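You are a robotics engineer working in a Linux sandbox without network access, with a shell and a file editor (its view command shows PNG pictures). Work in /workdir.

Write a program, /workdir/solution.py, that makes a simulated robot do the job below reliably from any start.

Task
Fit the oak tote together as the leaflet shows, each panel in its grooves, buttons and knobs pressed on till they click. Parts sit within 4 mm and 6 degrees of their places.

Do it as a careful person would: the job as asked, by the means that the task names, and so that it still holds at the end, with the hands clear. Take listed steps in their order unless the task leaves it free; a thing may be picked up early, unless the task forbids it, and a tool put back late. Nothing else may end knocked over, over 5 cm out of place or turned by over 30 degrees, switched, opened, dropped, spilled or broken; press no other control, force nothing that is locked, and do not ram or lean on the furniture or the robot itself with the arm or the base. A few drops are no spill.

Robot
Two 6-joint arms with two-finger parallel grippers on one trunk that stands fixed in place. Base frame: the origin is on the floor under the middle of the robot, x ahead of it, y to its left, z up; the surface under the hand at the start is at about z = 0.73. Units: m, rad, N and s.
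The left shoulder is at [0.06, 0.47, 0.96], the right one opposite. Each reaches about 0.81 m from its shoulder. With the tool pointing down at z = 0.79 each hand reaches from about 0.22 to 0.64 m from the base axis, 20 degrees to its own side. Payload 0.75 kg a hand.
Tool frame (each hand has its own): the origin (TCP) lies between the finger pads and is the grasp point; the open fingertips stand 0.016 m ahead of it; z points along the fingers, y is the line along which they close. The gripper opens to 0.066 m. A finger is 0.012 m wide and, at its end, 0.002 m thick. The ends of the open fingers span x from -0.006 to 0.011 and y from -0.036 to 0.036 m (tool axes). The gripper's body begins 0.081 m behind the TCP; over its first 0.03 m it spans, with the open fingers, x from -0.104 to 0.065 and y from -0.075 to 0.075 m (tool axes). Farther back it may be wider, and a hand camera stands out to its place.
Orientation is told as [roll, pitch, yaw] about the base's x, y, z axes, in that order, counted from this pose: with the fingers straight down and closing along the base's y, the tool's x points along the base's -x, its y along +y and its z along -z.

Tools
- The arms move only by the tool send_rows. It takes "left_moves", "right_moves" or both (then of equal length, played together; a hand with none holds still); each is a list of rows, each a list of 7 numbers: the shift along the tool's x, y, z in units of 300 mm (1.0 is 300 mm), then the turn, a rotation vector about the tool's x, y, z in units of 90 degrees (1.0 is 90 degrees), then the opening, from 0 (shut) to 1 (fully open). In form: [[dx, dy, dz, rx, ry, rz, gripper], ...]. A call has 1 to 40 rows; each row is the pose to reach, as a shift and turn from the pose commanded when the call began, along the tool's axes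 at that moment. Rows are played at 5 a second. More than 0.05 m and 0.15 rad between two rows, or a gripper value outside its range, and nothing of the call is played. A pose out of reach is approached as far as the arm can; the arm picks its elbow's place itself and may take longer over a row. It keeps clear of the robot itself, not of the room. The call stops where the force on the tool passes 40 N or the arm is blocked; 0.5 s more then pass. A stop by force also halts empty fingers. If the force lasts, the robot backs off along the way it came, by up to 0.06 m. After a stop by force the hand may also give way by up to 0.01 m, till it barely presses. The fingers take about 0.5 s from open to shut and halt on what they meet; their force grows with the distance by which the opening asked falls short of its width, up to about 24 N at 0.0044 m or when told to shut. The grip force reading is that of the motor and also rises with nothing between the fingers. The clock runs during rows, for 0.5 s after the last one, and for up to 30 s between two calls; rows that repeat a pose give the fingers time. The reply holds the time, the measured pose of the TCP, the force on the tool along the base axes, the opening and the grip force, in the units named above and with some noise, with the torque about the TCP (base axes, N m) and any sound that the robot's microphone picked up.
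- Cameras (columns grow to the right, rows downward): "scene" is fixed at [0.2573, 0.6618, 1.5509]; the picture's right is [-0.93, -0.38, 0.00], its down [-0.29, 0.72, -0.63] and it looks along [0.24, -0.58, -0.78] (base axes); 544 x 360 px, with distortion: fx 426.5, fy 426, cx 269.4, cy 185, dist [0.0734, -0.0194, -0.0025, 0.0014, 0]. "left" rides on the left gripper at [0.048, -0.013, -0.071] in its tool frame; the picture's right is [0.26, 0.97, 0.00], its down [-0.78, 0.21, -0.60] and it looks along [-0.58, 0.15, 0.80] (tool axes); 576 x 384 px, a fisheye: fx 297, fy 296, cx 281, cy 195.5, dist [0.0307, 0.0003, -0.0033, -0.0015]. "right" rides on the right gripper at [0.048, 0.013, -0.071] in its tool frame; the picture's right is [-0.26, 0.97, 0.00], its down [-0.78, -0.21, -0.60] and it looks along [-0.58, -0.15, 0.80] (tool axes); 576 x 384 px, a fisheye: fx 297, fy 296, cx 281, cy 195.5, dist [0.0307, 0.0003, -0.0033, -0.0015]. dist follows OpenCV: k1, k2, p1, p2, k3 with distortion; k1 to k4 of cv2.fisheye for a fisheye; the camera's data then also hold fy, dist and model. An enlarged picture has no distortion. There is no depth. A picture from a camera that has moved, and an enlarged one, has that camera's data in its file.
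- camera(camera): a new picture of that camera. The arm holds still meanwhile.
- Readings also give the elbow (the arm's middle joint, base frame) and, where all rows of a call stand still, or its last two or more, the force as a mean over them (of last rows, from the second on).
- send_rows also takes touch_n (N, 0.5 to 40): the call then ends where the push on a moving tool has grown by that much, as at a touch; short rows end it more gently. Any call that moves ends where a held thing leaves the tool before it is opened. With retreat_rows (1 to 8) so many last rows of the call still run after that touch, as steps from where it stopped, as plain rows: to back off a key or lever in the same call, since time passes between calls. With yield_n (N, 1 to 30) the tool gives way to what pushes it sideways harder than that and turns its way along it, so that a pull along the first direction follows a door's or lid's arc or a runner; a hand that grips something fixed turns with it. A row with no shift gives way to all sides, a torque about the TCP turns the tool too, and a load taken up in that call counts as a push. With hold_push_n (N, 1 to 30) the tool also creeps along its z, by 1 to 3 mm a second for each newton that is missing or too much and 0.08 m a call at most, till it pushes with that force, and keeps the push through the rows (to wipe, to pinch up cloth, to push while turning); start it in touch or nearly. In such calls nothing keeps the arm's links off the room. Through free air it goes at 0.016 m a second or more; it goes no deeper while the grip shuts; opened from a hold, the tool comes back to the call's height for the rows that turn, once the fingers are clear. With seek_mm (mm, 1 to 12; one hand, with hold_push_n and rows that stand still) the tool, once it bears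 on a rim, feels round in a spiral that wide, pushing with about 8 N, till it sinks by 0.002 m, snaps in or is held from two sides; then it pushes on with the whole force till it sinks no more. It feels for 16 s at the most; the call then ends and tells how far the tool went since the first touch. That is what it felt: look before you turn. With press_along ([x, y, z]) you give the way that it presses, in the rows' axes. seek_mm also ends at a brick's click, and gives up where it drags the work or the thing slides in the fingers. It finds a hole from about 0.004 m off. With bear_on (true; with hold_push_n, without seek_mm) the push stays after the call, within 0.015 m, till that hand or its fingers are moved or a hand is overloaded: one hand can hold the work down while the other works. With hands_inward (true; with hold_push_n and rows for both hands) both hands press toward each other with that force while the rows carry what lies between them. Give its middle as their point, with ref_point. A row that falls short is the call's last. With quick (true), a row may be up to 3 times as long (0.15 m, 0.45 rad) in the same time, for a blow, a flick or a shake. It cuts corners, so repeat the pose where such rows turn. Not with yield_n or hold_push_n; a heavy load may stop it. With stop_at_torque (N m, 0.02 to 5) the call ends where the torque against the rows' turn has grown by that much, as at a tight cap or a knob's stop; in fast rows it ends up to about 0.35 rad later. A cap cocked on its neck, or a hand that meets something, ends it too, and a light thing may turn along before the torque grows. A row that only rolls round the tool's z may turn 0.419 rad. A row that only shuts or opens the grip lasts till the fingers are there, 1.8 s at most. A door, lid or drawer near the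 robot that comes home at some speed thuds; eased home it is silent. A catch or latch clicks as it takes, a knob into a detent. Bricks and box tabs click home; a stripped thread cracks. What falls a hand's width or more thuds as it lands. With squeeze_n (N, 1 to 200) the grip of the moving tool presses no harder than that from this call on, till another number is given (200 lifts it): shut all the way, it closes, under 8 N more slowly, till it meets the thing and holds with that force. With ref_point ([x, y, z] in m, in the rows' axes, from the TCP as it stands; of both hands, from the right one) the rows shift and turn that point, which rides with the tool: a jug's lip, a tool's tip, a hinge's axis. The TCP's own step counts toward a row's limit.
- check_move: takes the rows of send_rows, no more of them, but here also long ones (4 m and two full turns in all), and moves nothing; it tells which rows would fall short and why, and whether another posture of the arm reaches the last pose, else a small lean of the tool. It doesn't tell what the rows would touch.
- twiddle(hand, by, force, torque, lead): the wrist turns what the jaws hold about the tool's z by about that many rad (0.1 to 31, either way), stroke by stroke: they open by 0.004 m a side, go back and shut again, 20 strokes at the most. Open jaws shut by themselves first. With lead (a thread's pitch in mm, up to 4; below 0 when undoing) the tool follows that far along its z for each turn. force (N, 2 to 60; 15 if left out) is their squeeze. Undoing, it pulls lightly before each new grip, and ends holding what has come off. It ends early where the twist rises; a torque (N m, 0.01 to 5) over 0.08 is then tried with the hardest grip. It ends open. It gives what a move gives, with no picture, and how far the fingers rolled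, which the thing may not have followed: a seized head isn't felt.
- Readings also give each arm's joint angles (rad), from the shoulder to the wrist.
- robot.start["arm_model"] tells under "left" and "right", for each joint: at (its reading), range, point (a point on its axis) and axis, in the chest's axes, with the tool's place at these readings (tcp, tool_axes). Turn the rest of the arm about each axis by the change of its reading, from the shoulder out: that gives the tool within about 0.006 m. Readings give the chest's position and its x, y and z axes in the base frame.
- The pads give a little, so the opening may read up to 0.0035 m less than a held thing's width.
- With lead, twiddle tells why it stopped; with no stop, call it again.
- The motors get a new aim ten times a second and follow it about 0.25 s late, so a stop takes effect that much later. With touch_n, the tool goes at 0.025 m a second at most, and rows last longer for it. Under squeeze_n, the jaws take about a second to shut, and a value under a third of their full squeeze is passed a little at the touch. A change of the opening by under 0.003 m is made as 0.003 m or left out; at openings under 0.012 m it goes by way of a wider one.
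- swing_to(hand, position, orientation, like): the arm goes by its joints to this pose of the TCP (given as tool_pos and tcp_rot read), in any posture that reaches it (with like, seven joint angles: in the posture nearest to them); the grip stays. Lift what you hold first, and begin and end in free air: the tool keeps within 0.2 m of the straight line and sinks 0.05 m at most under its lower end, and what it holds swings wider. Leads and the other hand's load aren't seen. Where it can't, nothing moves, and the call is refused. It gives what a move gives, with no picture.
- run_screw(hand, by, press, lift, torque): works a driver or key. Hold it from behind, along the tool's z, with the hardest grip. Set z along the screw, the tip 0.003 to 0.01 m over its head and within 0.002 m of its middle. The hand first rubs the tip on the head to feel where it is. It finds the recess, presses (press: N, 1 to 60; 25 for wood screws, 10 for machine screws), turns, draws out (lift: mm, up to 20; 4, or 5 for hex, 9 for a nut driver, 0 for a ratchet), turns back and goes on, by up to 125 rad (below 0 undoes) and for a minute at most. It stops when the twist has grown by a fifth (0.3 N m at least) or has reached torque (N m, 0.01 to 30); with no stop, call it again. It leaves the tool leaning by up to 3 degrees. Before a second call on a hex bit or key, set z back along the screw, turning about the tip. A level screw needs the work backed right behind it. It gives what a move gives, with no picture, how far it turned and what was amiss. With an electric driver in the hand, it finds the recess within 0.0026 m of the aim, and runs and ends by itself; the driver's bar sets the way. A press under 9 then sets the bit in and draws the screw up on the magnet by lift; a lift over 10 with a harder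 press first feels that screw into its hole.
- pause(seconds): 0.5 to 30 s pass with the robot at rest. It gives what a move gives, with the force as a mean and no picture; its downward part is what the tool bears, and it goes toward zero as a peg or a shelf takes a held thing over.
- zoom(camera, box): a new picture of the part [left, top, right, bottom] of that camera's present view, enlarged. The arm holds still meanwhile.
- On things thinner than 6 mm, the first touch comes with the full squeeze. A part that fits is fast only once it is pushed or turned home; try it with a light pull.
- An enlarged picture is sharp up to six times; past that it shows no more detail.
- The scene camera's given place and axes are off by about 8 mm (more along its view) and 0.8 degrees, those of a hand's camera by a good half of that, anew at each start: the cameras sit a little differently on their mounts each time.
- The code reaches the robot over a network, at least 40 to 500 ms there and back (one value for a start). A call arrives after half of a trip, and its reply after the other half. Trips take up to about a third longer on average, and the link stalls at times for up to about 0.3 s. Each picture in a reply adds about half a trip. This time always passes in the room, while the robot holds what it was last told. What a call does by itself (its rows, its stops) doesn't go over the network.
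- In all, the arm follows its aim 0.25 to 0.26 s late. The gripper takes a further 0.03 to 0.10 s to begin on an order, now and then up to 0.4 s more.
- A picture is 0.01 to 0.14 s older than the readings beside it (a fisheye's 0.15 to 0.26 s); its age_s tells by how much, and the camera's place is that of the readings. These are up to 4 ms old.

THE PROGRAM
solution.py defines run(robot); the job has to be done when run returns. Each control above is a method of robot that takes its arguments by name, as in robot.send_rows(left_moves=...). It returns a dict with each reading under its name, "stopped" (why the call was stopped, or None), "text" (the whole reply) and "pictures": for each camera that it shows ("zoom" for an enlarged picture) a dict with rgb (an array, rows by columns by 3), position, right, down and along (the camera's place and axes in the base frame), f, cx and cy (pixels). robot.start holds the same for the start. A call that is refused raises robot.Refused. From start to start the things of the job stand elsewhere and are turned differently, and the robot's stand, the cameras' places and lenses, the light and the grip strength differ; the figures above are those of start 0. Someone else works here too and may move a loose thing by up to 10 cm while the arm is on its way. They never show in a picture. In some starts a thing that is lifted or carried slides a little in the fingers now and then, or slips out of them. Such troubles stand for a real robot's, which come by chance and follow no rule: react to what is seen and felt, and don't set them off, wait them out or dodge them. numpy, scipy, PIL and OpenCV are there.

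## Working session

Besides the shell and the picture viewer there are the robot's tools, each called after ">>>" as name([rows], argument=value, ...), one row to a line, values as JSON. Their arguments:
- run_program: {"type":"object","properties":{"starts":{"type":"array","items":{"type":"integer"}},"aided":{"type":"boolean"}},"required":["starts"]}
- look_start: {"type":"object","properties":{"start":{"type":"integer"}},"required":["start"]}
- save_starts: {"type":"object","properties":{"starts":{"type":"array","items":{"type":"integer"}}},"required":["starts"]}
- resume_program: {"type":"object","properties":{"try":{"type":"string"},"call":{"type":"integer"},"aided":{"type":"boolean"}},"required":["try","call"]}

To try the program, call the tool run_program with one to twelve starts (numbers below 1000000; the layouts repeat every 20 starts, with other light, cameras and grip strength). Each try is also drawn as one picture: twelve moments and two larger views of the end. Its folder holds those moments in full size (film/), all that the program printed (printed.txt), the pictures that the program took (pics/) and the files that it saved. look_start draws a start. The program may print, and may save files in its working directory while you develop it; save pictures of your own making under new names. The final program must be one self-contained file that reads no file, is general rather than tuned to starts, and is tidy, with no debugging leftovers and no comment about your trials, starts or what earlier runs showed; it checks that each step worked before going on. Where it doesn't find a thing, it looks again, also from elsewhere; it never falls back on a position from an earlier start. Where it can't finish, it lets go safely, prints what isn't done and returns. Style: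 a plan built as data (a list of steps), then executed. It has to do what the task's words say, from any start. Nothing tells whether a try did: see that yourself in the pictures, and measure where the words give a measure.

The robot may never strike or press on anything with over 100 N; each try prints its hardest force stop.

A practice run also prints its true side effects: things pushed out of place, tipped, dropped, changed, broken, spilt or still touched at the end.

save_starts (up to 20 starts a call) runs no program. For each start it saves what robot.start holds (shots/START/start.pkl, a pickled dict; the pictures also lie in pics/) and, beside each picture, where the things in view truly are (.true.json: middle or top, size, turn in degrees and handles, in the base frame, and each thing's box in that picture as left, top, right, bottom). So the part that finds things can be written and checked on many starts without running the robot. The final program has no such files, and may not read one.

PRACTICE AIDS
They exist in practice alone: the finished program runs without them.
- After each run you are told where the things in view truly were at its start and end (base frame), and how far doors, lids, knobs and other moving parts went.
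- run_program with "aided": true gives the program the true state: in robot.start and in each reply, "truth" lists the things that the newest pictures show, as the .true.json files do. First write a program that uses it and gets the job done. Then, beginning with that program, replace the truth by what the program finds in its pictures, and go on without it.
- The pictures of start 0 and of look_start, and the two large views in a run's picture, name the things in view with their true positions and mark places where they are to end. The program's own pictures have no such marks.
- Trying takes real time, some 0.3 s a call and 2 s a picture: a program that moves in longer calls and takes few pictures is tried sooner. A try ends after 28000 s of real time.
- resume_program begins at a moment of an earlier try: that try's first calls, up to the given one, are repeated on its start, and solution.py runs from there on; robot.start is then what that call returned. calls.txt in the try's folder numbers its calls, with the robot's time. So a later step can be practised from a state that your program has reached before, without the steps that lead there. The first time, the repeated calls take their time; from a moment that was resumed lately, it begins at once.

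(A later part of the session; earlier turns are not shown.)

```bash
cd /workdir && cat src/i_hands.py src/e_arm.py
```

```text
# --------------------------------------------------------------------------------------
# Looking closely, picking up, handing over and letting go
# --------------------------------------------------------------------------------------
class Lost(Trouble):
    """A part is not where it was taken to be."""

    def __init__(self, thing, why):
        super().__init__(f"the {thing.kind} {why}")
        self.thing = thing


GONE, SEEN = 0.17, 0.26   # shares of a thing's edges in the pictures: under one it is not there, over the other it is
STAYED = [np.eye(4)]


def slip(before, after):
    """How much two holds on a part differ: from 1 on, what was planned for one may not do for the other."""
    return max(norm(apply(after @ inv(before), PINCH) - PINCH) / (4 * MM), turn_between(before, after) / (6 * DEG))


class Hands:
    def __init__(self, room):
        self.room, self.planner = room, Planner(room)

    def locate(self, thing, pics, cov, starts=STAYED, pivot=None, guesses=100):
        """Fits a thing to the pictures, without changing where it is taken to be."""
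        pivot = thing.middle() if pivot is None else pivot
        return fit_from(starts, pics, [thing.solid()], self.room.solids([thing]), pivot, cov, guesses)

    def read_grooves(self, thing, pics):
        for pic in pics if thing.kind in GROOVES else ():
            thing.signs += groove_signs(pic, thing, self.room.solids([thing]))

    def check_hold(self, arm):
        thing = arm.held
        if arm.gap < 0.6 * HANDLING[thing.kind].width(inv(arm.hold)) - MM:
            arm.held = None
            raise Lost(thing, "is not between the fingers")

    def find_hold(self, arm, pics, ways):
        """Finds how the held part sits between the pads; it may have swung round, or slid in one of so many ways."""
        thing, tool = arm.held, arm.tool(pics[0].q)
        thing.T, pinch, normal = tool @ arm.hold, apply(tool, PINCH), tool[:3, 1]
        down, pads = unit(normal * normal[2] - UP), Boxes.between([pinch, pinch])

        def slides(count, lengths):
            return [rot(normal * k * 2 * math.pi / count) @ down * length * MM for k in range(count) for length in lengths]

        def search(start, shifts, swings, slid=3.5, swung=5):
            starts = np.array([twist(np.r_[d, normal * swing * DEG], pinch) for d in shifts for swing in swings]) @ start
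            gaps = thing.shape.bulk.at(starts @ thing.T).gap(pads)
            cov = spread((slid, 0.4, slid), (0.6, swung, 0.6), tool)
            return self.locate(thing, pics, cov, starts[gaps <= max(7 * MM, gaps.min())], pinch, 80)

        def search_near(start, ways):
            return max(search(start, [np.zeros(3)], (0, -11, 11)), search(start, slides(ways, (7, 14, 21, 28)), [0]), key=worth)

        still = search(np.eye(4), [np.zeros(3)], [0], 1.5, 2)
        found = clearer(still, search_near(np.eye(4), ways))
        if found is not still or found.score < 0.4:
            swung = search(np.eye(4), [np.zeros(3), 12 * MM * down], range(-90, 91, 9))
            found = max(found, search_near(found.motion, 8), search_near(swung.motion, 8), key=worth)
            found = clearer(still, search(found.motion, [np.zeros(3)], [0], 1.5, 2))
        if found.score > SEEN:
            thing.T = found.motion @ thing.T
            arm.hold = inv(tool) @ thing.T
            self.read_grooves(thing, pics)

    def inspect(self, arm):
        """Looks at the held part; tells whether it still sits much as it did."""
        self.check_hold(arm)
        before = arm.hold
        self.find_hold(arm, [arm.picture(arm.held.corners(), 0.025)], 8)
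        return slip(before, arm.hold) < 1

    def sight(self, arm, thing):
        """Makes sure that a loose part and its neighbours are still there, and finds closely how it lies."""
        room, close = self.room, 0.025 + thing.size() / 2
        pics = [look_at(room, arm, thing.middle(), 0.3, 0, 20, 0.2)]
        for other in room.standing() if pics[0] else ():
            solids = room.solids([other])
            if other.kind in KIT and not other.placed and showing(pics[0], other, solids) > 0.7:
                if best_fit(pics, solids, other.kind, [other.T], spread(1.5, 1))[0] < GONE:
                    raise Lost(other, "is no longer where it was seen")
        pics += [look_at(room, arm, thing.middle(), 0.19, swing, 28, close) for swing in (-40, 40)]
        pics, solids = [pic for pic in pics if pic], room.solids([thing])
        if thing.kind in TINTS:
            poses = [thing.T] + [T for T in cap_poses(room, thing.kind, thing.middle()) if T[:3, 2] @ thing.T[:3, 2] > 0.8]
        else:
            poses = thing.T @ (turns(12) if thing.kind in TWINS and thing.T[2, 2] < 0.95 else TWINS.get(thing.kind, turns(1)))
        score, T = best_fit(pics, solids, thing.kind, poses, spread(2, 2 if thing.T[2, 2] > 0.99 else 5), 80)
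        if pics and score < SEEN:
            raise Lost(thing, "is not where it was seen")
        thing.move_to(T)
        thing.checked = True
        self.read_grooves(thing, pics)

    def take(self, arm, thing, G, doubt, closing=PLAIN):
        """Goes to a part, looks at it closely and shuts the fingers on it; gives its pose in the hand."""
        how = HANDLING[thing.kind]
        self.room.set_opening(arm, how.opening(G, closing))
        self.room.go(arm, backed(closing.tool(thing.T @ G), STANDOFF))
        pics = [arm.picture(thing.corners(), 0.018)]
        found = self.locate(thing, pics, doubt, guesses=150)
        if found.score < 0.4:
            nudges = [twist(v * np.repeat((7 * MM, 6 * DEG), 3), thing.middle()) for v in np.r_[np.eye(6), -np.eye(6)]]
            found = self.locate(thing, pics, doubt, STAYED + nudges, guesses=150)
        if found.score < 0.3:
            raise Lost(thing, "is not where it was seen")
        thing.T = found.motion @ thing.T
        T = closing.tool(thing.T @ G)
        astray = lambda: norm(apply(arm.tool(), PINCH) - apply(T, PINCH))
        stopped = arm.slide(backed(T, 0.03), backed(T, 0.014), learn=0.7) or arm.slide(T, learn=0.7)
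        for _ in range(2):
            stopped = stopped or 1.5 * MM < astray() < 6 * MM and arm.slide(T, learn=0.7)
        hold = closing.skew @ inv(arm.tool()) @ thing.T
        hold[1, 3] = inv(G)[1, 3]
        if stopped or astray() > 4 * MM or arm.grip(0, 5) or abs(arm.gap - how.width(G)) > 4 * MM:
            arm.grip(how.opening(G, closing), 3)
            arm.trim = np.zeros(6)
            arm.slide(backed(arm.tool(), STANDOFF))
            raise Trouble(f"the {arm.name} hand did not get hold of the {thing.kind}")
        return hold

    def pick(self, arm, thing, G, closing):
        T, thing.checked = closing.tool(thing.T @ G), False
        self.room.make_way(arm, [T, backed(T, STANDOFF)])
        arm.hold = self.take(arm, thing, G, spread((2, 2, 1.2), (1.2, 1.2, 2.5)), closing)
        arm.held = thing
        arm.slide(moved(arm.tool(arm.want), UP * self.room.way_up(thing, HANDLING[thing.kind].lift)))
        self.inspect(arm)

    def let_go(self, arm):
        """Opens the fingers and draws the hand back."""
        opening, arm.held = HANDLING[arm.held.kind].opening(inv(arm.hold)), None
        arm.want, arm.drive = arm.q, np.zeros(6)
        arm.grip(arm.gap + 5 * MM, 3)
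        arm.grip(opening, 1)
        arm.slide(backed(arm.tool(), STANDOFF))

    def set_down(self, arm, released, resting):
        """Lowers the held part to the pose `released` and lets go of it there."""
        thing = arm.held
        self.room.make_way(arm, [released @ inv(arm.hold)])
        self.room.go(arm, moved(released, UP * 0.025) @ inv(arm.hold))
        if not self.inspect(arm):
            return
        T = released @ inv(arm.hold)
        arm.slide(moved(T, UP * 6 * MM), learn=0.8)
        for lower in (0, MM, 2.5 * MM):
            arm.slide(moved(T, -UP * lower), pace=3 * MM, learn=0)
            if thing.T[2, 3] < released[2, 3] + 0.4 * MM:
                break
        thing.T = moved(resting, (thing.T - released)[:3, 3] * (1, 1, 0))
        self.let_go(arm)

    def hand_over(self, giver, G, place):
        """Brings the held part to `place`, where the other hand takes it by grasp G."""
        taker, thing = giver.partner, giver.held
        T = place @ inv(giver.hold)
        self.room.make_way(giver, [T])
        self.room.go(giver, T)
        if self.inspect(giver):
            hold = self.take(taker, thing, G, spread(2.5, 2))
            self.let_go(giver)
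            taker.held, taker.hold = thing, hold
            self.inspect(taker)

    def push(self, thing, most, done):
        """Presses on the top of a part with shut fingers; see Arm.bear_down."""
        room, options = self.room, []
        top = lambda: apply(thing.T, UP * thing.shape.extent[:, 2].max())
        turned = np.array([grasp((0, 0, 0), heading, tilt) for heading in range(0, 360, 15) for tilt in (5, 20, 35, 50, 62)])
        tools = pose(turned, top() - turned[:, :3, :3] @ TIP)
        for arm in room.idle():
            q = arm.posture(np.array([tools, moved(tools, UP * 0.03), backed(moved(tools, UP * 0.01), STANDOFF)]))
            spare, gap = arm.chain.room(q).min(0), arm.boxes(q, 0, False).gap(room.obstacles(without=[thing]), 0.012).min(0)
            costs = 3 * (1 + turned[:, 2, 2]) + 2 * np.maximum(1 - spare / 0.3, 0) ** 2 + 0.1 * np.abs(q[0] - arm.q).sum(1)
            costs[(spare < -0.05) | (gap < MM) | (arm.boxes(q[2], FULL_GAP).gap(room.obstacles()) < 5 * MM)] = NEVER
            options.append((costs.min(), arm, tools[costs.argmin()]))
        cost, arm, T = min(options, key=first)
        if cost >= NEVER:
            raise Trouble(f"no hand can press on the {thing.kind}")
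        room.make_way(arm, [T, backed(T, STANDOFF)])
        room.set_opening(arm, FULL_GAP)
        room.go(arm, backed(moved(T, UP * 0.01), STANDOFF))
        thing.T = self.locate(thing, [arm.picture(thing.corners(), 0.018)], spread((1.5, 1.5, 0.8), 0.7)).motion @ thing.T
        T = pose(T, top() - T[:3, :3] @ TIP)
        room.set_opening(arm, 0)
        room.go(arm, backed(moved(T, UP * 0.01), STANDOFF))
        arm.slide(moved(T, UP * 0.01), learn=0.8)
        arm.slide(moved(T, UP * HOVER), pace=3 * MM)
        arm.edge_in(T, TIP, np.eye(2) / MM, 2 * DEG)
        arm.bear_down(T, TIP, most, lambda height: done(arm, height))
        arm.slide(moved(T, UP * 0.01), backed(moved(T, UP * 0.01), STANDOFF))
        room.set_opening(arm, FULL_GAP)
        return arm


# --------------------------------------------------------------------------------------
# One arm: its calibration, its motions and its camera
# --------------------------------------------------------------------------------------
class Trouble(Exception):
    """A step did not go as planned."""


SAG = np.array([[0, -9, 5, 0, 0, 0], [0, 55, 0, 0, 50, 0]]) * 1e-3      # rad a joint gives: fixed, per metre of lever
STICK = np.array([[3, 6, 5.5, 4, 3.5, 4], [0, 11, 0, 0, 0, 0]]) * 1e-3   # rad it trails its command, likewise
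GIVE = np.array([0, 2.4, 3.0, 10, 10, 0]) * 1e-3                         # rad it gives for each N m
HOVER = 2.2 * MM


def camera_mount(side):
    axes = np.array([[0.256 * side, -0.7755, -0.577], [0.9667, 0.206 * side, 0.152 * side], [0, -0.5967, 0.8025]])
    return pose(nearest_rotation(axes), (0.0483, -0.0128 * side, -0.0712))


class Arm:
    """Postures q are joint readings; poses are where the tool truly is, as far as the calibration knows."""

    def __init__(self, robot, name):
        self.robot, self.name, self.side = robot, name, 1 if name == "left" else -1
        self.chain = Chain(robot.start["arm_model"][name], np.array(robot.start["chest position"]))
        self.errors = np.zeros(12)
        self.told_mount = self.mount = camera_mount(self.side)
        self.lens = Picture(robot.start["pictures"][name])
        self.opening = FULL_GAP
        self.partner, self.held, self.hold, self.snaps = None, None, None, 0
        self.note(robot.start)
        self.rest()

    def note(self, reply):
        self.reply = reply
        turn = Rotation.from_euler("xyz", reply[self.name + "_tcp_rot"]).as_matrix() @ TOOL_DOWN
        self.q = self.chain.solve(pose(turn, reply[self.name + "_tool_pos"]))
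        self.gap = reply[self.name + "_finger_gap"]

    def rest(self):
        """Takes the present posture as the wanted one, after a call that ended on its own terms."""
        self.want, self.drive, self.trim = self.q, np.zeros(6), np.zeros(6)
        self.aim = self.command(self.q)

    def command(self, q):
        """The pose to ask for so that the joints, with their sag and friction, come to rest at q."""
        lever = -self.chain.jacobian(q)[2]
        stick = STICK[0] + STICK[1] * np.abs(lever)
        return self.chain.tool(q + self.trim - SAG[0] - SAG[1] * lever + stick * self.drive)

    def footing(self):
        return twist(self.errors[:6], self.chain.shoulder)

    def tool(self, q=None):
        return self.footing() @ self.chain.tool((self.q if q is None else q) + self.errors[6:])

    def posture(self, T):
        return self.chain.solve(inv(self.footing()) @ T) - self.errors[6:]

    def room(self, T):
        return self.chain.room(self.posture(T))

    def boxes(self, q, gap=None, load=True):
        fore, tool, _ = self.chain.frames(q + self.errors[6:])
        hand = hand_boxes(max(self.gap, self.opening) if gap is None else gap)
        if load and self.held:
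            hand += self.held.shape.bulk.at(self.hold)
        return hand.at(self.footing() @ tool) + FOREARM.bulk.at(self.footing() @ fore)

    def solids(self, q):
        """The hand and forearm, as things that hide others."""
        fore, tool, _ = self.chain.frames(q + self.errors[6:])
        fore, tool = self.footing() @ fore, self.footing() @ tool
        return [(BODY, tool), (FOREARM, fore)] + [(FINGERS[k], tool @ shift(y=(k - 0.5) * self.gap)) for k in (0, 1)]

    def send(self, aims):
        """Plays commanded poses, one a row, and tells why the call was stopped, if it was."""
        aims = [blend(A, B, share) for A, B in zip([self.aim, *aims], aims)
                for share in shares(max(norm((B - A)[:3, 3]) / 0.048, turn_between(A, B) / 0.145))]
        if len(aims) > 40:
            return self.send(aims[:len(aims) // 2]) or self.send(aims[len(aims) // 2:])
        steps = inv(self.aim) @ np.array(aims)
        rows = np.column_stack([steps[:, :3, 3] / 0.3, rotvec(steps) / (math.pi / 2),
                                np.full(len(steps), self.opening / FULL_GAP)])
        try:
            self.note(self.robot.send_rows(**{self.name + "_moves": rows.tolist()}))
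        except self.robot.Refused as refusal:
            self.want, self.drive = self.q, np.zeros(6)
            raise Trouble(f"a move of the {self.name} hand was refused: {refusal}")
        self.aim = aims[-1]
        if self.held:
            self.held.T = self.tool() @ self.hold
        self.snaps += any("snap" in line or "click" in line for line in self.reply["text"].split("\n") if "heard" in line)
        if self.reply["stopped"] or "out of reach" in self.reply["text"]:
            self.rest()
        return self.reply["stopped"]

    def follow(self, path, pace, learn=0.5):
        """Runs through the postures with a soft start and a softer end; `pace` is the longest row at each."""
        pace, path = np.broadcast_to(pace, len(path)), np.vstack([self.want, path])
        T = self.chain.tool(path)
        lengths = np.maximum(np.linalg.norm(np.diff(T[:, :3, 3], axis=0), axis=1), 0.33 * turn_between(T[1:], T[:-1]))
        run = np.r_[0, np.cumsum(np.maximum(lengths, 0.25 * np.abs(np.diff(path, axis=0)).max(1)) + 1e-9)]
        done, aims = 0.0, []
        while done < run[-1]:
            done = min(run[-1], done + min(np.interp(done, run[1:], pace), 6 * MM + done, 0.45 * (run[-1] - done) + 0.6 * MM))
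            q = np.array([np.interp(done, run, path[:, j]) for j in range(6)])
            self.drive = np.clip(self.drive + (q - self.want) / 2e-3, -1, 1)
            self.want = q
            aims.append(self.command(q))
        if self.send(aims + aims[-1:]):
            return self.reply["stopped"]
        self.trim += learn * (self.want - self.q)
        return None

    def straight(self, *poses):
        """Postures along straight lines from the wanted pose through the given ones."""
        out, last = [], self.tool(self.want)
        for T in poses:
            out += [blend(last, T, share) for share in shares(max(norm((T - last)[:3, 3]) / 0.008, turn_between(T, last) / 0.04))]
            last = T
        return self.posture(np.array(out))

    def slide(self, *poses, pace=0.012, learn=0.5):
        path = self.straight(*poses)
        if self.chain.room(path).min() < -0.16 or np.abs(np.diff(np.vstack([self.want, path]), axis=0)).max() > 0.6:
            raise Trouble(f"the {self.name} hand cannot go straight there")
        return self.follow(path, pace, learn)

    def steps_to(self, T, point):
        """Joint steps that bring a point of the tool to its place at T, without and with the turn, and the rates."""
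        tool = self.tool()
        here = apply(tool, point)
        J = lever_to(tool[:3, 3], here) @ self.chain.jacobian(self.q + self.errors[6:])
        miss = np.r_[apply(T, point) - here, rotvec(T @ inv(tool))]
        return np.r_[np.linalg.solve(J[:3, :3], miss[:3]), 0, 0, 0], np.linalg.solve(J, miss), J

    def edge_in(self, T, point, tolerance, turn):
        """Works the joints against their friction till the shoulder alone would lower a point of the tool to its
        place at T. `tolerance` is a matrix that scales a level miss to the miss allowed."""
        push, ramp = np.zeros(6), np.zeros(6)
        for attempt in range(16):
            step, full, J = self.steps_to(T, point)
            rates = J[:2, [0, 2]] - np.outer(J[:2, 1], J[2, [0, 2]]) / J[2, 1]
            misses = tolerance @ rates * step[[0, 2]] / (1 + (attempt / 12) ** 2)
            height = -step[1] * J[2, 1] - step[2] * J[2, 2]
            turned = turn_between(T, self.tool()) > turn * (1 + attempt / 5)
            if height < -1.5 * MM or not turned and norm(misses.sum(1)) < 1 and 0.6 * MM < height < 4 * MM:
                return
            step = full if turned else step
            step[1] += HOVER / J[2, 1]
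            size = np.linalg.norm(misses, axis=0)
            on = np.r_[size[0] > 0.5, not 0.9 * MM < height < 3.6 * MM, size[1] > 0.5, np.abs(step[3:]) > 0.4 * turn]
            ramp = np.where(np.sign(step) * on == push, np.minimum(ramp + 0.25, 1.5), 0)
            push = np.sign(step) * on
            self.drive, self.want = push * (0.7 + ramp), self.q + step * on
            if self.send([self.command(self.want)] * 2):
                return

    def plunge(self, T, point, depth):
        """Lowers a point of the tool by the shoulder alone, gently; tells how far below its place at T it got."""
        start, rate = self.q, self.steps_to(T, point)[2][2, 1]
        sunk = lambda: apply(T, point)[2] - apply(self.tool(), point)[2]
        way, self.drive = depth - sunk(), np.eye(6)[1]
        for extra in (0, 3 * MM, 6 * MM):
            stages = (1, 1) if extra else (0.25, 0.5, 0.75, 1, 1)
            if self.send([self.command(start - self.drive * s * (way + extra) / rate) for s in stages]):
                break
            if sunk() > depth - MM:
                break
        self.want = self.q
        return sunk()

    def bear_down(self, T, point, most, done):
        """Pushes a point of the tool down along the upright line through its place at T, harder step by step, till
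        `done` accepts its height above that place or the force reaches `most`; then eases off."""
        height = lambda: apply(self.tool(), point)[2] - apply(T, point)[2]
        lever = -self.steps_to(T, point)[2][2]
        self.drive = np.sign(lever) * (np.abs(lever) > 0.04)
        for force in np.arange(2, most + 1, 2.0):
            q = self.posture(moved(T, UP * height())) + GIVE * lever * force
            if self.send([self.command(q)] * 2) or done(height()):
                break
        self.want, self.drive = self.q, np.zeros(6)
        self.send([blend(self.aim, self.command(self.q), share) for share in (0.5, 1, 1)])

    def grip(self, opening, rows=4):
        self.opening = float(np.clip(opening, 0, FULL_GAP))
        return self.send([self.aim] * rows)

    def picture(self, points=None, margin=0.01):
        """A whole picture, or an enlarged one that takes in the points with a margin about them."""
        if points is None:
            data = self.robot.camera(camera=self.name)["pictures"][self.name]
        else:
            P = apply(inv(self.tool() @ self.mount), np.reshape(points, (-1, 3)))
            depth = np.maximum(P[:, 2:], 0.5 * np.linalg.norm(P, axis=1, keepdims=True))
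            lo, hi = ((P[:, :2] - margin) / depth).min(0), ((P[:, :2] + margin) / depth).max(0)
            (u, v), half = (lo + hi) / 2, min((hi - lo).max() / 2, 1.1)
            ends = self.lens.pixels([[u - half, v, 1], [u + half, v, 1]])
            left = int(np.clip(ends[0, 0], 0, self.lens.w - 100))
            right = int(np.clip(ends[1, 0], left + 100, self.lens.w))
            row = int(np.clip(ends[:, 1].mean(), 12, self.lens.h - 12))
            data = self.robot.zoom(camera=self.name, box=[left, row - 10, right, row + 10])["pictures"]["zoom"]
        pic = Picture(data)
        pic.arm, pic.gap, pic.q = self, self.gap, self.chain.solve(pic.told @ inv(self.told_mount))
        self.correct(pic)
        pic.screens += [(shape, inv(pic.T) @ T) for shape, T in in_view(pic, self.partner.solids(self.partner.q))]
        if self.held:
            self.held.T = self.tool(pic.q) @ self.hold
        return pic

    def correct(self, pic):
        pic.T = self.tool(pic.q) @ self.mount
        pic.screens = [(FINGERS[k], inv(self.mount) @ shift(y=(k - 0.5) * pic.gap)) for k in (0, 1)]

    def find_mount(self, pics):
        """Finds where the camera sits on the hand from the fingers' edges in its pictures."""
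        for pic in pics:
            pic.T, pic.screens = self.told_mount, []
        starts = pose(None, np.array(list(itertools.product((-5, 0, 5), (-5, 0, 5), (-9, -4.5, 0, 4.5, 9)))) * MM)
        found = fit_from(starts, pics, [(finger_edges(pics[0].gap), np.eye(4))], [], self.told_mount[:3, 3], spread(2.5, 0.5), 100)
        self.mount = inv(found.motion) @ self.told_mount
        for pic in pics:
            self.correct(pic)


class Calibration:
    """Finds both arms' errors from sightings of level landmarks on the mat, and the landmarks' places with them."""

    def __init__(self, arms):
        self.arms, self.landmarks, self.sightings = arms, [], []

    def add(self, pic, landmark, found, seen):
        if landmark not in self.landmarks:
            self.landmarks.append(landmark)
        tcp = pic.arm.tool(pic.q)[:3, 3]
        cov = carried(np.linalg.inv(found.info + np.linalg.inv(spread(50, 10))), found.pivot, tcp) + spread(0.25, 0.06)
        self.sightings.append((pic.arm, pic.q, landmark, inv(pic.T) @ seen, np.linalg.inv(cov)))

    def solve(self):
        """The unknowns are each arm's footing and joint offsets, the mat's height and each landmark's place on it."""
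        deviations = np.r_[[6 * MM] * 3, 0.4 * DEG, 0.4 * DEG, 0.2 * DEG, [0.7 * DEG] * 3, 2 * DEG, 2.5 * DEG, 4 * DEG]
        free = np.ones(1 + 3 * len(self.landmarks))
        prior = np.r_[deviations, deviations, free] ** -2.0
        for _ in range(6):
            H, g = np.diag(prior), -prior * np.r_[self.arms[0].errors, self.arms[1].errors, 0 * free]
            for arm, q, landmark, seen, info in self.sightings:
                tool, k, n = arm.tool(q), 12 * self.arms.index(arm), 25 + 3 * self.landmarks.index(landmark)
                r = untwist(tool @ arm.mount @ seen @ inv(landmark.T), tool[:3, 3])
                J = np.zeros((6, len(prior)))
                J[:, k:k + 6] = lever_to(arm.chain.shoulder, tool[:3, 3])
                J[:, k + 6:k + 12] = arm.chain.jacobian(q + arm.errors[6:])
                J[:, [n, n + 1, 24, n + 2]] = -lever_to(landmark.T[:3, 3], tool[:3, 3])[:, [0, 1, 2, 5]]
                W = J.T @ info / math.sqrt(1 + r @ info @ r / 30)
                H += W @ J
                g -= W @ r
            step = np.linalg.solve(H, g)
            for k, arm in enumerate(self.arms):
                arm.errors = arm.errors + step[12 * k:12 * k + 12]
            for landmark, (x, y, yaw) in zip(self.landmarks, step[25:].reshape(-1, 3)):
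                landmark.T = upright(landmark.T[:3, 3] + (x, y, step[24]), yaw_of(landmark.T) + yaw)
```

>>> run_program(starts=[30,31,32,33,34,35,36,37,38,39])

```text
start 30: the program ran to its end; ended at 2507 s after 1134 calls; force stops 0; side effects: none; picture: runs/028_start30/film.png
truly, at the start (base frame, m): corner post middle [0.295, 0.052, 0.787], turned 51.0 degrees; corner post middle [0.606, 0.035, 0.787], turned 112.0 degrees; corner post middle [0.702, 0.26, 0.743], turned -49.0 degrees; corner post middle [0.327, 0.296, 0.787], turned -22.0 degrees; tall post middle [0.52, 0.125, 0.835], turned -90.0 degrees; tall post middle [0.52, 0.191, 0.835], turned -90.0 degrees; ply panel middle [0.335, -0.33, 0.778], turned -90.0 degrees; ply panel middle [0.381, -0.33, 0.778], turned -90.0 degrees; ply panel middle [0.427, -0.33, 0.778], turned -90.0 degrees; ply panel middle [0.473, -0.33, 0.778], turned -90.0 degrees; ply panel middle [0.519, -0.33, 0.778], turned -90.0 degrees; ply panel middle [0.565, -0.33, 0.778], turned -90.0 degrees; carrying bar middle [0.318, -0.101, 0.749], turned 118.0 degrees; red button middle [0.581, 0.251, 0.748], turned -165.0 degrees; red button middle [0.434, 0.296, 0.748], turned -132.0 degrees; red button middle [0.269, 0.219, 0.744], turned 134.0 degrees
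truly, at the end (base frame, m): corner post middle [0.538, 0.026, 0.791], turned -179.0 degrees; corner post middle [0.423, -0.206, 0.791], turned -1.0 degrees; corner post middle [0.539, -0.206, 0.791], turned 90.0 degrees; tall post middle [0.422, -0.09, 0.835], turned -90.0 degrees; tall post middle [0.538, -0.09, 0.835], turned -90.0 degrees; ply panel middle [0.481, 0.026, 0.794], turned 0.0 degrees; ply panel middle [0.482, -0.206, 0.794], turned 0.0 degrees; ply panel middle [0.538, -0.032, 0.794], turned -90.0 degrees; ply panel middle [0.423, -0.148, 0.794], turned 90.0 degrees; ply panel middle [0.539, -0.148, 0.794], turned 91.0 degrees; ply panel middle [0.422, -0.032, 0.794], turned -90.0 degrees; carrying bar middle [0.48, -0.09, 0.909], turned 180.0 degrees; red button middle [0.423, -0.206, 0.84], turned 150.0 degrees; red button middle [0.422, 0.026, 0.84], turned -175.0 degrees; red button middle [0.538, 0.026, 0.84], turned -79.0 degrees; red button middle [0.539, -0.206, 0.84], turned 137.0 degrees
DONE [1134 t2507 cpu343] [2]

start 31: the program ran to its end; ended at 1992 s after 1058 calls; force stops 0; side effects: none; picture: runs/028_start31/film.png
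truly, at the start (base frame, m): corner post middle [0.308, 0.007, 0.787], turned -101.0 degrees; corner post middle [0.431, 0.19, 0.787], turned -3.0 degrees; corner post middle [0.595, 0.07, 0.787], turned -124.0 degrees; corner post middle [0.38, 0.423, 0.778], turned -122.0 degrees; tall post middle [0.52, 0.225, 0.835], turned -90.0 degrees; tall post middle [0.52, 0.291, 0.835], turned -90.0 degrees; ply panel middle [0.335, -0.23, 0.778], turned -90.0 degrees; ply panel middle [0.381, -0.23, 0.778], turned -90.0 degrees; ply panel middle [0.427, -0.23, 0.778], turned -90.0 degrees; ply panel middle [0.473, -0.23, 0.778], turned -90.0 degrees; ply panel middle [0.519, -0.23, 0.778], turned -90.0 degrees; ply panel middle [0.565, -0.23, 0.778], turned -90.0 degrees; carrying bar middle [0.255, -0.174, 0.743], turned 87.0 degrees; red button middle [0.462, 0.427, 0.739], turned -177.0 degrees; red button middle [0.646, 0.331, 0.746], turned -142.0 degrees; red button middle [0.341, 0.155, 0.748], turned 84.0 degrees
truly, at the end (base frame, m): corner post middle [0.539, 0.126, 0.791], turned -180.0 degrees; corner post middle [0.538, -0.106, 0.791], turned 88.0 degrees; corner post middle [0.422, -0.106, 0.791], turned 0.0 degrees; corner post middle [0.422, 0.126, 0.791], turned -89.0 degrees; tall post middle [0.423, 0.01, 0.835], turned -90.0 degrees; tall post middle [0.539, 0.01, 0.835], turned -90.0 degrees; ply panel middle [0.423, -0.048, 0.794], turned 90.0 degrees; ply panel middle [0.538, -0.048, 0.794], turned -90.0 degrees; ply panel middle [0.539, 0.068, 0.794], turned -90.0 degrees; ply panel middle [0.423, 0.068, 0.794], turned -90.0 degrees; ply panel middle [0.481, 0.126, 0.794], turned 180.0 degrees; ply panel middle [0.48, -0.106, 0.794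], turned -180.0 degrees; carrying bar middle [0.48, 0.01, 0.909], turned 0.0 degrees; red button middle [0.422, 0.126, 0.84], turned 139.0 degrees; red button middle [0.422, -0.106, 0.84], turned 179.0 degrees; red button middle [0.538, -0.106, 0.84], turned 81.0 degrees
DONE [1058 t1992 cpu285] [4]

start 32: the program ran to its end; ended at 773 s after 431 calls; force stops 0; side effects: tt corner2 is still touched; picture: runs/028_start32/film.png
truly, at the start (base frame, m): corner post middle [0.415, 0.393, 0.748], turned 11.0 degrees; corner post middle [0.452, 0.329, 0.752], turned 142.0 degrees; corner post middle [0.636, -0.028, 0.787], turned 1.0 degrees; corner post middle [0.638, 0.178, 0.787], turned 128.0 degrees; tall post middle [0.57, 0.175, 0.835], turned -90.0 degrees; tall post middle [0.57, 0.241, 0.835], turned -90.0 degrees; ply panel middle [0.385, -0.28, 0.778], turned -90.0 degrees; ply panel middle [0.431, -0.28, 0.778], turned -90.0 degrees; ply panel middle [0.477, -0.28, 0.778], turned -90.0 degrees; ply panel middle [0.523, -0.28, 0.778], turned -90.0 degrees; ply panel middle [0.569, -0.28, 0.778], turned -90.0 degrees; ply panel middle [0.615, -0.28, 0.778], turned -90.0 degrees; carrying bar middle [0.415, 0.066, 0.749], turned -82.0 degrees; red button middle [0.677, 0.238, 0.748], turned -3.0 degrees; red button middle [0.317, 0.063, 0.744], turned 27.0 degrees; red button middle [0.484, 0.28, 0.748], turned -4.0 degrees
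truly, at the end (base frame, m): corner post middle [0.589, -0.157, 0.791], turned 89.0 degrees; corner post middle [0.452, 0.329, 0.752], turned 144.0 degrees; corner post middle [0.389, 0.094, 0.902], turned -110.0 degrees; corner post middle [0.589, 0.075, 0.791], turned 180.0 degrees; tall post middle [0.589, -0.041, 0.835], turned 89.0 degrees; tall post middle [0.473, -0.041, 0.835], turned -89.0 degrees; ply panel middle [0.385, -0.28, 0.778], turned -90.0 degrees; ply panel middle [0.431, -0.28, 0.778], turned -90.0 degrees; ply panel middle [0.477, -0.28, 0.778], turned -90.0 degrees; ply panel middle [0.523, -0.28, 0.778], turned -90.0 degrees; ply panel middle [0.569, -0.28, 0.778], turned -90.0 degrees; ply panel middle [0.615, -0.28, 0.778], turned -90.0 degrees; carrying bar middle [0.415, 0.066, 0.749], turned -82.0 degrees; red button middle [0.677, 0.238, 0.748], turned -3.0 degrees; red button middle [0.317, 0.063, 0.744], turned 27.0 degrees; red button middle [0.484, 0.28, 0.748], turned -4.0 degrees
EXC [431 t773 cpu145] [9] he {step.name} failed too often")
<run_path>.Trouble: the near left post failed too often

start 33: the program ran to its end; ended at 2279 s after 1114 calls; force stops 0; side effects: none; picture: runs/028_start33/film.png
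truly, at the start (base frame, m): corner post middle [0.436, 0.357, 0.787], turned 163.0 degrees; corner post middle [0.567, 0.304, 0.787], turned 62.0 degrees; corner post middle [0.619, 0.334, 0.787], turned -8.0 degrees; corner post middle [0.62, 0.015, 0.787], turned -62.0 degrees; tall post middle [0.52, 0.225, 0.835], turned -90.0 degrees; tall post middle [0.52, 0.291, 0.835], turned -90.0 degrees; ply panel middle [0.335, -0.23, 0.778], turned -90.0 degrees; ply panel middle [0.381, -0.23, 0.778], turned -90.0 degrees; ply panel middle [0.427, -0.23, 0.778], turned -90.0 degrees; ply panel middle [0.473, -0.23, 0.778], turned -90.0 degrees; ply panel middle [0.519, -0.23, 0.778], turned -90.0 degrees; ply panel middle [0.565, -0.23, 0.778], turned -90.0 degrees; carrying bar middle [0.325, 0.117, 0.749], turned -121.0 degrees; red button middle [0.289, 0.339, 0.748], turned -121.0 degrees; red button middle [0.37, 0.426, 0.739], turned -22.0 degrees; red button middle [0.258, 0.237, 0.739], turned 1.0 degrees
truly, at the end (base frame, m): corner post middle [0.539, 0.127, 0.791], turned 180.0 degrees; corner post middle [0.423, 0.127, 0.791], turned -89.0 degrees; corner post middle [0.423, -0.105, 0.791], turned 0.0 degrees; corner post middle [0.539, -0.105, 0.791], turned 90.0 degrees; tall post middle [0.423, 0.011, 0.835], turned -90.0 degrees; tall post middle [0.539, 0.011, 0.835], turned -90.0 degrees; ply panel middle [0.481, -0.106, 0.794], turned 0.0 degrees; ply panel middle [0.481, 0.127, 0.794], turned 0.0 degrees; ply panel middle [0.423, -0.047, 0.794], turned 90.0 degrees; ply panel middle [0.424, 0.069, 0.794], turned -90.0 degrees; ply panel middle [0.539, 0.069, 0.794], turned -90.0 degrees; ply panel middle [0.539, -0.047, 0.794], turned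 -90.0 degrees; carrying bar middle [0.481, 0.01, 0.909], turned -180.0 degrees; red button middle [0.423, -0.105, 0.84], turned 104.0 degrees; red button middle [0.539, 0.127, 0.84], turned -172.0 degrees; red button middle [0.423, 0.127, 0.84], turned 44.0 degrees
DONE [1114 t2279 cpu246] [0]

start 34: the program ran to its end; ended at 1876 s after 984 calls; force stops 0; side effects: none; picture: runs/028_start34/film.png
truly, at the start (base frame, m): corner post middle [0.485, 0.332, 0.787], turned 103.0 degrees; corner post middle [0.683, 0.207, 0.747], turned -73.0 degrees; corner post middle [0.306, 0.312, 0.787], turned 79.0 degrees; corner post middle [0.349, 0.082, 0.787], turned -26.0 degrees; tall post middle [0.52, 0.225, 0.835], turned -90.0 degrees; tall post middle [0.52, 0.291, 0.835], turned -90.0 degrees; ply panel middle [0.335, -0.23, 0.778], turned -90.0 degrees; ply panel middle [0.381, -0.23, 0.778], turned -90.0 degrees; ply panel middle [0.427, -0.23, 0.778], turned -90.0 degrees; ply panel middle [0.473, -0.23, 0.778], turned -90.0 degrees; ply panel middle [0.519, -0.23, 0.778], turned -90.0 degrees; ply panel middle [0.565, -0.23, 0.778], turned -90.0 degrees; carrying bar middle [0.297, -0.028, 0.749], turned -79.0 degrees; red button middle [0.606, 0.386, 0.748], turned -141.0 degrees; red button middle [0.592, 0.089, 0.748], turned 173.0 degrees; red button middle [0.588, 0.235, 0.748], turned -65.0 degrees
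truly, at the end (base frame, m): corner post middle [0.538, -0.106, 0.791], turned 91.0 degrees; corner post middle [0.421, -0.106, 0.791], turned 0.0 degrees; corner post middle [0.537, 0.127, 0.791], turned -180.0 degrees; corner post middle [0.421, 0.126, 0.791], turned -90.0 degrees; tall post middle [0.421, 0.01, 0.835], turned -90.0 degrees; tall post middle [0.537, 0.011, 0.835], turned -90.0 degrees; ply panel middle [0.421, 0.069, 0.794], turned -90.0 degrees; ply panel middle [0.537, -0.048, 0.794], turned 90.0 degrees; ply panel middle [0.537, 0.069, 0.794], turned -90.0 degrees; ply panel middle [0.479, -0.106, 0.794], turned 0.0 degrees; ply panel middle [0.479, 0.127, 0.794], turned 0.0 degrees; ply panel middle [0.421, -0.048, 0.794], turned -90.0 degrees; carrying bar middle [0.479, 0.01, 0.909], turned 1.0 degrees; red button middle [0.421, 0.126, 0.84], turned -138.0 degrees; red button middle [0.538, -0.106, 0.84], turned -66.0 degrees; red button middle [0.537, 0.127, 0.84], turned -34.0 degrees
DONE [984 t1876 cpu285] [0]

start 35: the program ran to its end; ended at 2019 s after 970 calls; force stops 0; side effects: none; picture: runs/028_start35/film.png
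truly, at the start (base frame, m): corner post middle [0.34, -0.071, 0.787], turned -83.0 degrees; corner post middle [0.405, 0.376, 0.787], turned 133.0 degrees; corner post middle [0.346, 0.378, 0.787], turned -74.0 degrees; corner post middle [0.326, 0.166, 0.787], turned 76.0 degrees; tall post middle [0.52, 0.225, 0.835], turned -90.0 degrees; tall post middle [0.52, 0.291, 0.835], turned -90.0 degrees; ply panel middle [0.335, -0.23, 0.778], turned -90.0 degrees; ply panel middle [0.381, -0.23, 0.778], turned -90.0 degrees; ply panel middle [0.427, -0.23, 0.778], turned -90.0 degrees; ply panel middle [0.473, -0.23, 0.778], turned -90.0 degrees; ply panel middle [0.519, -0.23, 0.778], turned -90.0 degrees; ply panel middle [0.565, -0.23, 0.778], turned -90.0 degrees; carrying bar middle [0.32, 0.03, 0.749], turned -82.0 degrees; red button middle [0.577, 0.416, 0.746], turned -24.0 degrees; red button middle [0.273, 0.274, 0.745], turned -76.0 degrees; red button middle [0.514, 0.417, 0.745], turned 111.0 degrees
truly, at the end (base frame, m): corner post middle [0.538, -0.107, 0.791], turned 90.0 degrees; corner post middle [0.422, 0.125, 0.791], turned -91.0 degrees; corner post middle [0.422, -0.107, 0.791], turned -2.0 degrees; corner post middle [0.538, 0.125, 0.791], turned -179.0 degrees; tall post middle [0.422, 0.009, 0.835], turned -89.0 degrees; tall post middle [0.538, 0.009, 0.835], turned -89.0 degrees; ply panel middle [0.48, -0.107, 0.794], turned 0.0 degrees; ply panel middle [0.481, 0.125, 0.794], turned 0.0 degrees; ply panel middle [0.422, 0.068, 0.794], turned -90.0 degrees; ply panel middle [0.423, -0.048, 0.794], turned 90.0 degrees; ply panel middle [0.538, 0.068, 0.794], turned -90.0 degrees; ply panel middle [0.538, -0.05, 0.794], turned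 -90.0 degrees; carrying bar middle [0.48, 0.009, 0.909], turned 0.0 degrees; red button middle [0.422, 0.125, 0.84], turned 121.0 degrees; red button middle [0.538, -0.107, 0.84], turned 155.0 degrees; red button middle [0.538, 0.125, 0.84], turned -18.0 degrees
DONE [970 t2019 cpu268] [2]

start 36: the program ran to its end; ended at 2225 s after 982 calls; force stops 0; side effects: none; picture: runs/028_start36/film.png
truly, at the start (base frame, m): corner post middle [0.551, 0.249, 0.787], turned 60.0 degrees; corner post middle [0.453, 0.234, 0.752], turned -179.0 degrees; corner post middle [0.288, 0.181, 0.787], turned 74.0 degrees; corner post middle [0.446, 0.009, 0.767], turned 90.0 degrees; tall post middle [0.52, 0.075, 0.835], turned -90.0 degrees; tall post middle [0.52, 0.141, 0.835], turned -90.0 degrees; ply panel middle [0.335, -0.38, 0.778], turned -90.0 degrees; ply panel middle [0.381, -0.38, 0.778], turned -90.0 degrees; ply panel middle [0.427, -0.38, 0.778], turned -90.0 degrees; ply panel middle [0.473, -0.38, 0.778], turned -90.0 degrees; ply panel middle [0.519, -0.38, 0.778], turned -90.0 degrees; ply panel middle [0.565, -0.38, 0.778], turned -90.0 degrees; carrying bar middle [0.358, -0.14, 0.749], turned -92.0 degrees; red button middle [0.649, 0.082, 0.745], turned 75.0 degrees; red button middle [0.603, 0.027, 0.748], turned -180.0 degrees; red button middle [0.593, 0.138, 0.748], turned -150.0 degrees
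truly, at the end (base frame, m): corner post middle [0.422, -0.024, 0.791], turned -89.0 degrees; corner post middle [0.538, -0.256, 0.791], turned 90.0 degrees; corner post middle [0.538, -0.023, 0.791], turned 180.0 degrees; tall post middle [0.538, -0.139, 0.835], turned -90.0 degrees; tall post middle [0.422, -0.14, 0.835], turned -89.0 degrees; ply panel middle [0.48, -0.255, 0.794], turned 0.0 degrees; ply panel middle [0.48, -0.023, 0.794], turned 180.0 degrees; ply panel middle [0.422, -0.198, 0.794], turned -90.0 degrees; ply panel middle [0.538, -0.081, 0.794], turned -90.0 degrees; ply panel middle [0.538, -0.197, 0.794], turned -90.0 degrees; ply panel middle [0.422, -0.082, 0.794], turned -90.0 degrees; carrying bar middle [0.48, -0.139, 0.909], turned 0.0 degrees; red button middle [0.422, -0.024, 0.84], turned -163.0 degrees; red button middle [0.538, -0.256, 0.84], turned -47.0 degrees; red button middle [0.538, -0.023, 0.84], turned 4.0 degrees; walnut knob middle [0.422, -0.14, 0.932], turned -15.0 degrees
DONE [982 t2225 cpu260] [0]

start 37: the program ran to its end; ended at 2393 s after 1068 calls; force stops 0; side effects: none; picture: runs/028_start37/film.png
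truly, at the start (base frame, m): corner post middle [0.638, 0.24, 0.787], turned 94.0 degrees; corner post middle [0.319, 0.345, 0.778], turned 113.0 degrees; corner post middle [0.663, 0.043, 0.787], turned -29.0 degrees; corner post middle [0.704, 0.304, 0.778], turned 30.0 degrees; tall post middle [0.57, 0.275, 0.835], turned -90.0 degrees; tall post middle [0.57, 0.341, 0.835], turned -90.0 degrees; ply panel middle [0.385, -0.18, 0.778], turned -90.0 degrees; ply panel middle [0.431, -0.18, 0.778], turned -90.0 degrees; ply panel middle [0.477, -0.18, 0.778], turned -90.0 degrees; ply panel middle [0.523, -0.18, 0.778], turned -90.0 degrees; ply panel middle [0.569, -0.18, 0.778], turned -90.0 degrees; ply panel middle [0.615, -0.18, 0.778], turned -90.0 degrees; carrying bar middle [0.39, -0.022, 0.749], turned 65.0 degrees; red button middle [0.531, 0.427, 0.748], turned -36.0 degrees; red button middle [0.402, 0.193, 0.748], turned -116.0 degrees; red button middle [0.321, 0.461, 0.744], turned 157.0 degrees
truly, at the end (base frame, m): corner post middle [0.472, 0.175, 0.791], turned -90.0 degrees; corner post middle [0.588, -0.057, 0.791], turned 90.0 degrees; corner post middle [0.472, -0.056, 0.791], turned 0.0 degrees; tall post middle [0.588, 0.059, 0.835], turned -90.0 degrees; tall post middle [0.472, 0.059, 0.835], turned -91.0 degrees; ply panel middle [0.588, 0.118, 0.794], turned -90.0 degrees; ply panel middle [0.472, 0.117, 0.794], turned -90.0 degrees; ply panel middle [0.472, 0.001, 0.794], turned -90.0 degrees; ply panel middle [0.588, 0.001, 0.794], turned -90.0 degrees; ply panel middle [0.531, 0.175, 0.794], turned -180.0 degrees; ply panel middle [0.53, -0.057, 0.794], turned 180.0 degrees; carrying bar middle [0.529, 0.059, 0.909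], turned -180.0 degrees; red button middle [0.472, 0.175, 0.84], turned 178.0 degrees; red button middle [0.588, -0.057, 0.84], turned -152.0 degrees; red button middle [0.472, -0.056, 0.84], turned -131.0 degrees; walnut knob middle [0.588, 0.059, 0.932], turned -143.0 degrees
DONE [1068 t2393 cpu242] [2]

start 38: the program ran to its end; ended at 2216 s after 992 calls; force stops 0; side effects: none; picture: runs/028_start38/film.png
truly, at the start (base frame, m): corner post middle [0.47, 0.156, 0.787], turned 103.0 degrees; corner post middle [0.467, 0.228, 0.778], turned 99.0 degrees; corner post middle [0.309, -0.248, 0.787], turned -39.0 degrees; corner post middle [0.542, -0.021, 0.787], turned 13.0 degrees; tall post middle [0.52, 0.025, 0.835], turned -90.0 degrees; tall post middle [0.52, 0.091, 0.835], turned -90.0 degrees; ply panel middle [0.335, -0.43, 0.778], turned -90.0 degrees; ply panel middle [0.381, -0.43, 0.778], turned -90.0 degrees; ply panel middle [0.427, -0.43, 0.778], turned -90.0 degrees; ply panel middle [0.473, -0.43, 0.778], turned -90.0 degrees; ply panel middle [0.519, -0.43, 0.778], turned -90.0 degrees; ply panel middle [0.565, -0.43, 0.778], turned -90.0 degrees; carrying bar middle [0.304, -0.106, 0.749], turned 118.0 degrees; red button middle [0.573, 0.061, 0.748], turned -149.0 degrees; red button middle [0.623, 0.138, 0.748], turned -71.0 degrees; red button middle [0.273, 0.187, 0.745], turned -164.0 degrees
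truly, at the end (base frame, m): corner post middle [0.421, -0.306, 0.791], turned 0.0 degrees; corner post middle [0.422, -0.074, 0.791], turned -90.0 degrees; corner post middle [0.538, -0.074, 0.791], turned -179.0 degrees; corner post middle [0.537, -0.306, 0.791], turned 90.0 degrees; tall post middle [0.538, -0.19, 0.835], turned -90.0 degrees; tall post middle [0.422, -0.19, 0.835], turned -92.0 degrees; ply panel middle [0.479, -0.306, 0.794], turned 0.0 degrees; ply panel middle [0.421, -0.248, 0.794], turned 90.0 degrees; ply panel middle [0.479, -0.074, 0.794], turned -1.0 degrees; ply panel middle [0.422, -0.132, 0.794], turned 90.0 degrees; ply panel middle [0.537, -0.247, 0.794], turned 90.0 degrees; ply panel middle [0.538, -0.131, 0.794], turned -90.0 degrees; carrying bar middle [0.479, -0.189, 0.909], turned -180.0 degrees; red button middle [0.421, -0.306, 0.84], turned -66.0 degrees; red button middle [0.422, -0.074, 0.84], turned -115.0 degrees; red button middle [0.538, -0.074, 0.84], turned -44.0 degrees
DONE [992 t2216 cpu294] [4]

start 39: the program ran to its end; ended at 963 s after 489 calls; force stops 0; side effects: none; picture: runs/028_start39/film.png
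truly, at the start (base frame, m): corner post middle [0.633, 0.285, 0.787], turned -86.0 degrees; corner post middle [0.331, -0.032, 0.787], turned -175.0 degrees; corner post middle [0.657, 0.138, 0.787], turned 110.0 degrees; corner post middle [0.618, 0.084, 0.787], turned -143.0 degrees; tall post middle [0.57, 0.125, 0.835], turned -90.0 degrees; tall post middle [0.57, 0.191, 0.835], turned -90.0 degrees; ply panel middle [0.385, -0.33, 0.778], turned -90.0 degrees; ply panel middle [0.431, -0.33, 0.778], turned -90.0 degrees; ply panel middle [0.477, -0.33, 0.778], turned -90.0 degrees; ply panel middle [0.523, -0.33, 0.778], turned -90.0 degrees; ply panel middle [0.569, -0.33, 0.778], turned -90.0 degrees; ply panel middle [0.615, -0.33, 0.778], turned -90.0 degrees; carrying bar middle [0.321, 0.132, 0.747], turned 100.0 degrees; red button middle [0.481, 0.321, 0.744], turned 108.0 degrees; red button middle [0.663, 0.209, 0.748], turned 14.0 degrees; red button middle [0.416, 0.269, 0.748], turned 97.0 degrees
truly, at the end (base frame, m): corner post middle [0.588, -0.207, 0.791], turned 90.0 degrees; corner post middle [0.59, 0.024, 0.791], turned 180.0 degrees; corner post middle [0.473, -0.207, 0.791], turned 0.0 degrees; corner post middle [0.474, 0.025, 0.791], turned -91.0 degrees; tall post middle [0.589, -0.092, 0.835], turned 89.0 degrees; tall post middle [0.473, -0.091, 0.835], turned -90.0 degrees; ply panel middle [0.385, -0.33, 0.778], turned -90.0 degrees; ply panel middle [0.431, -0.33, 0.778], turned -90.0 degrees; ply panel middle [0.477, -0.33, 0.778], turned -90.0 degrees; ply panel middle [0.523, -0.33, 0.778], turned -90.0 degrees; ply panel middle [0.569, -0.33, 0.778], turned -90.0 degrees; ply panel middle [0.615, -0.33, 0.778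], turned -90.0 degrees; carrying bar middle [0.316, 0.134, 0.745], turned 96.0 degrees; red button middle [0.481, 0.321, 0.744], turned 109.0 degrees; red button middle [0.663, 0.209, 0.748], turned 14.0 degrees; red button middle [0.416, 0.269, 0.748], turned 96.0 degrees
EXC [489 t963 cpu179] [10] he {step.name} failed too often")
<run_path>.Trouble: the far left panel failed too often
```

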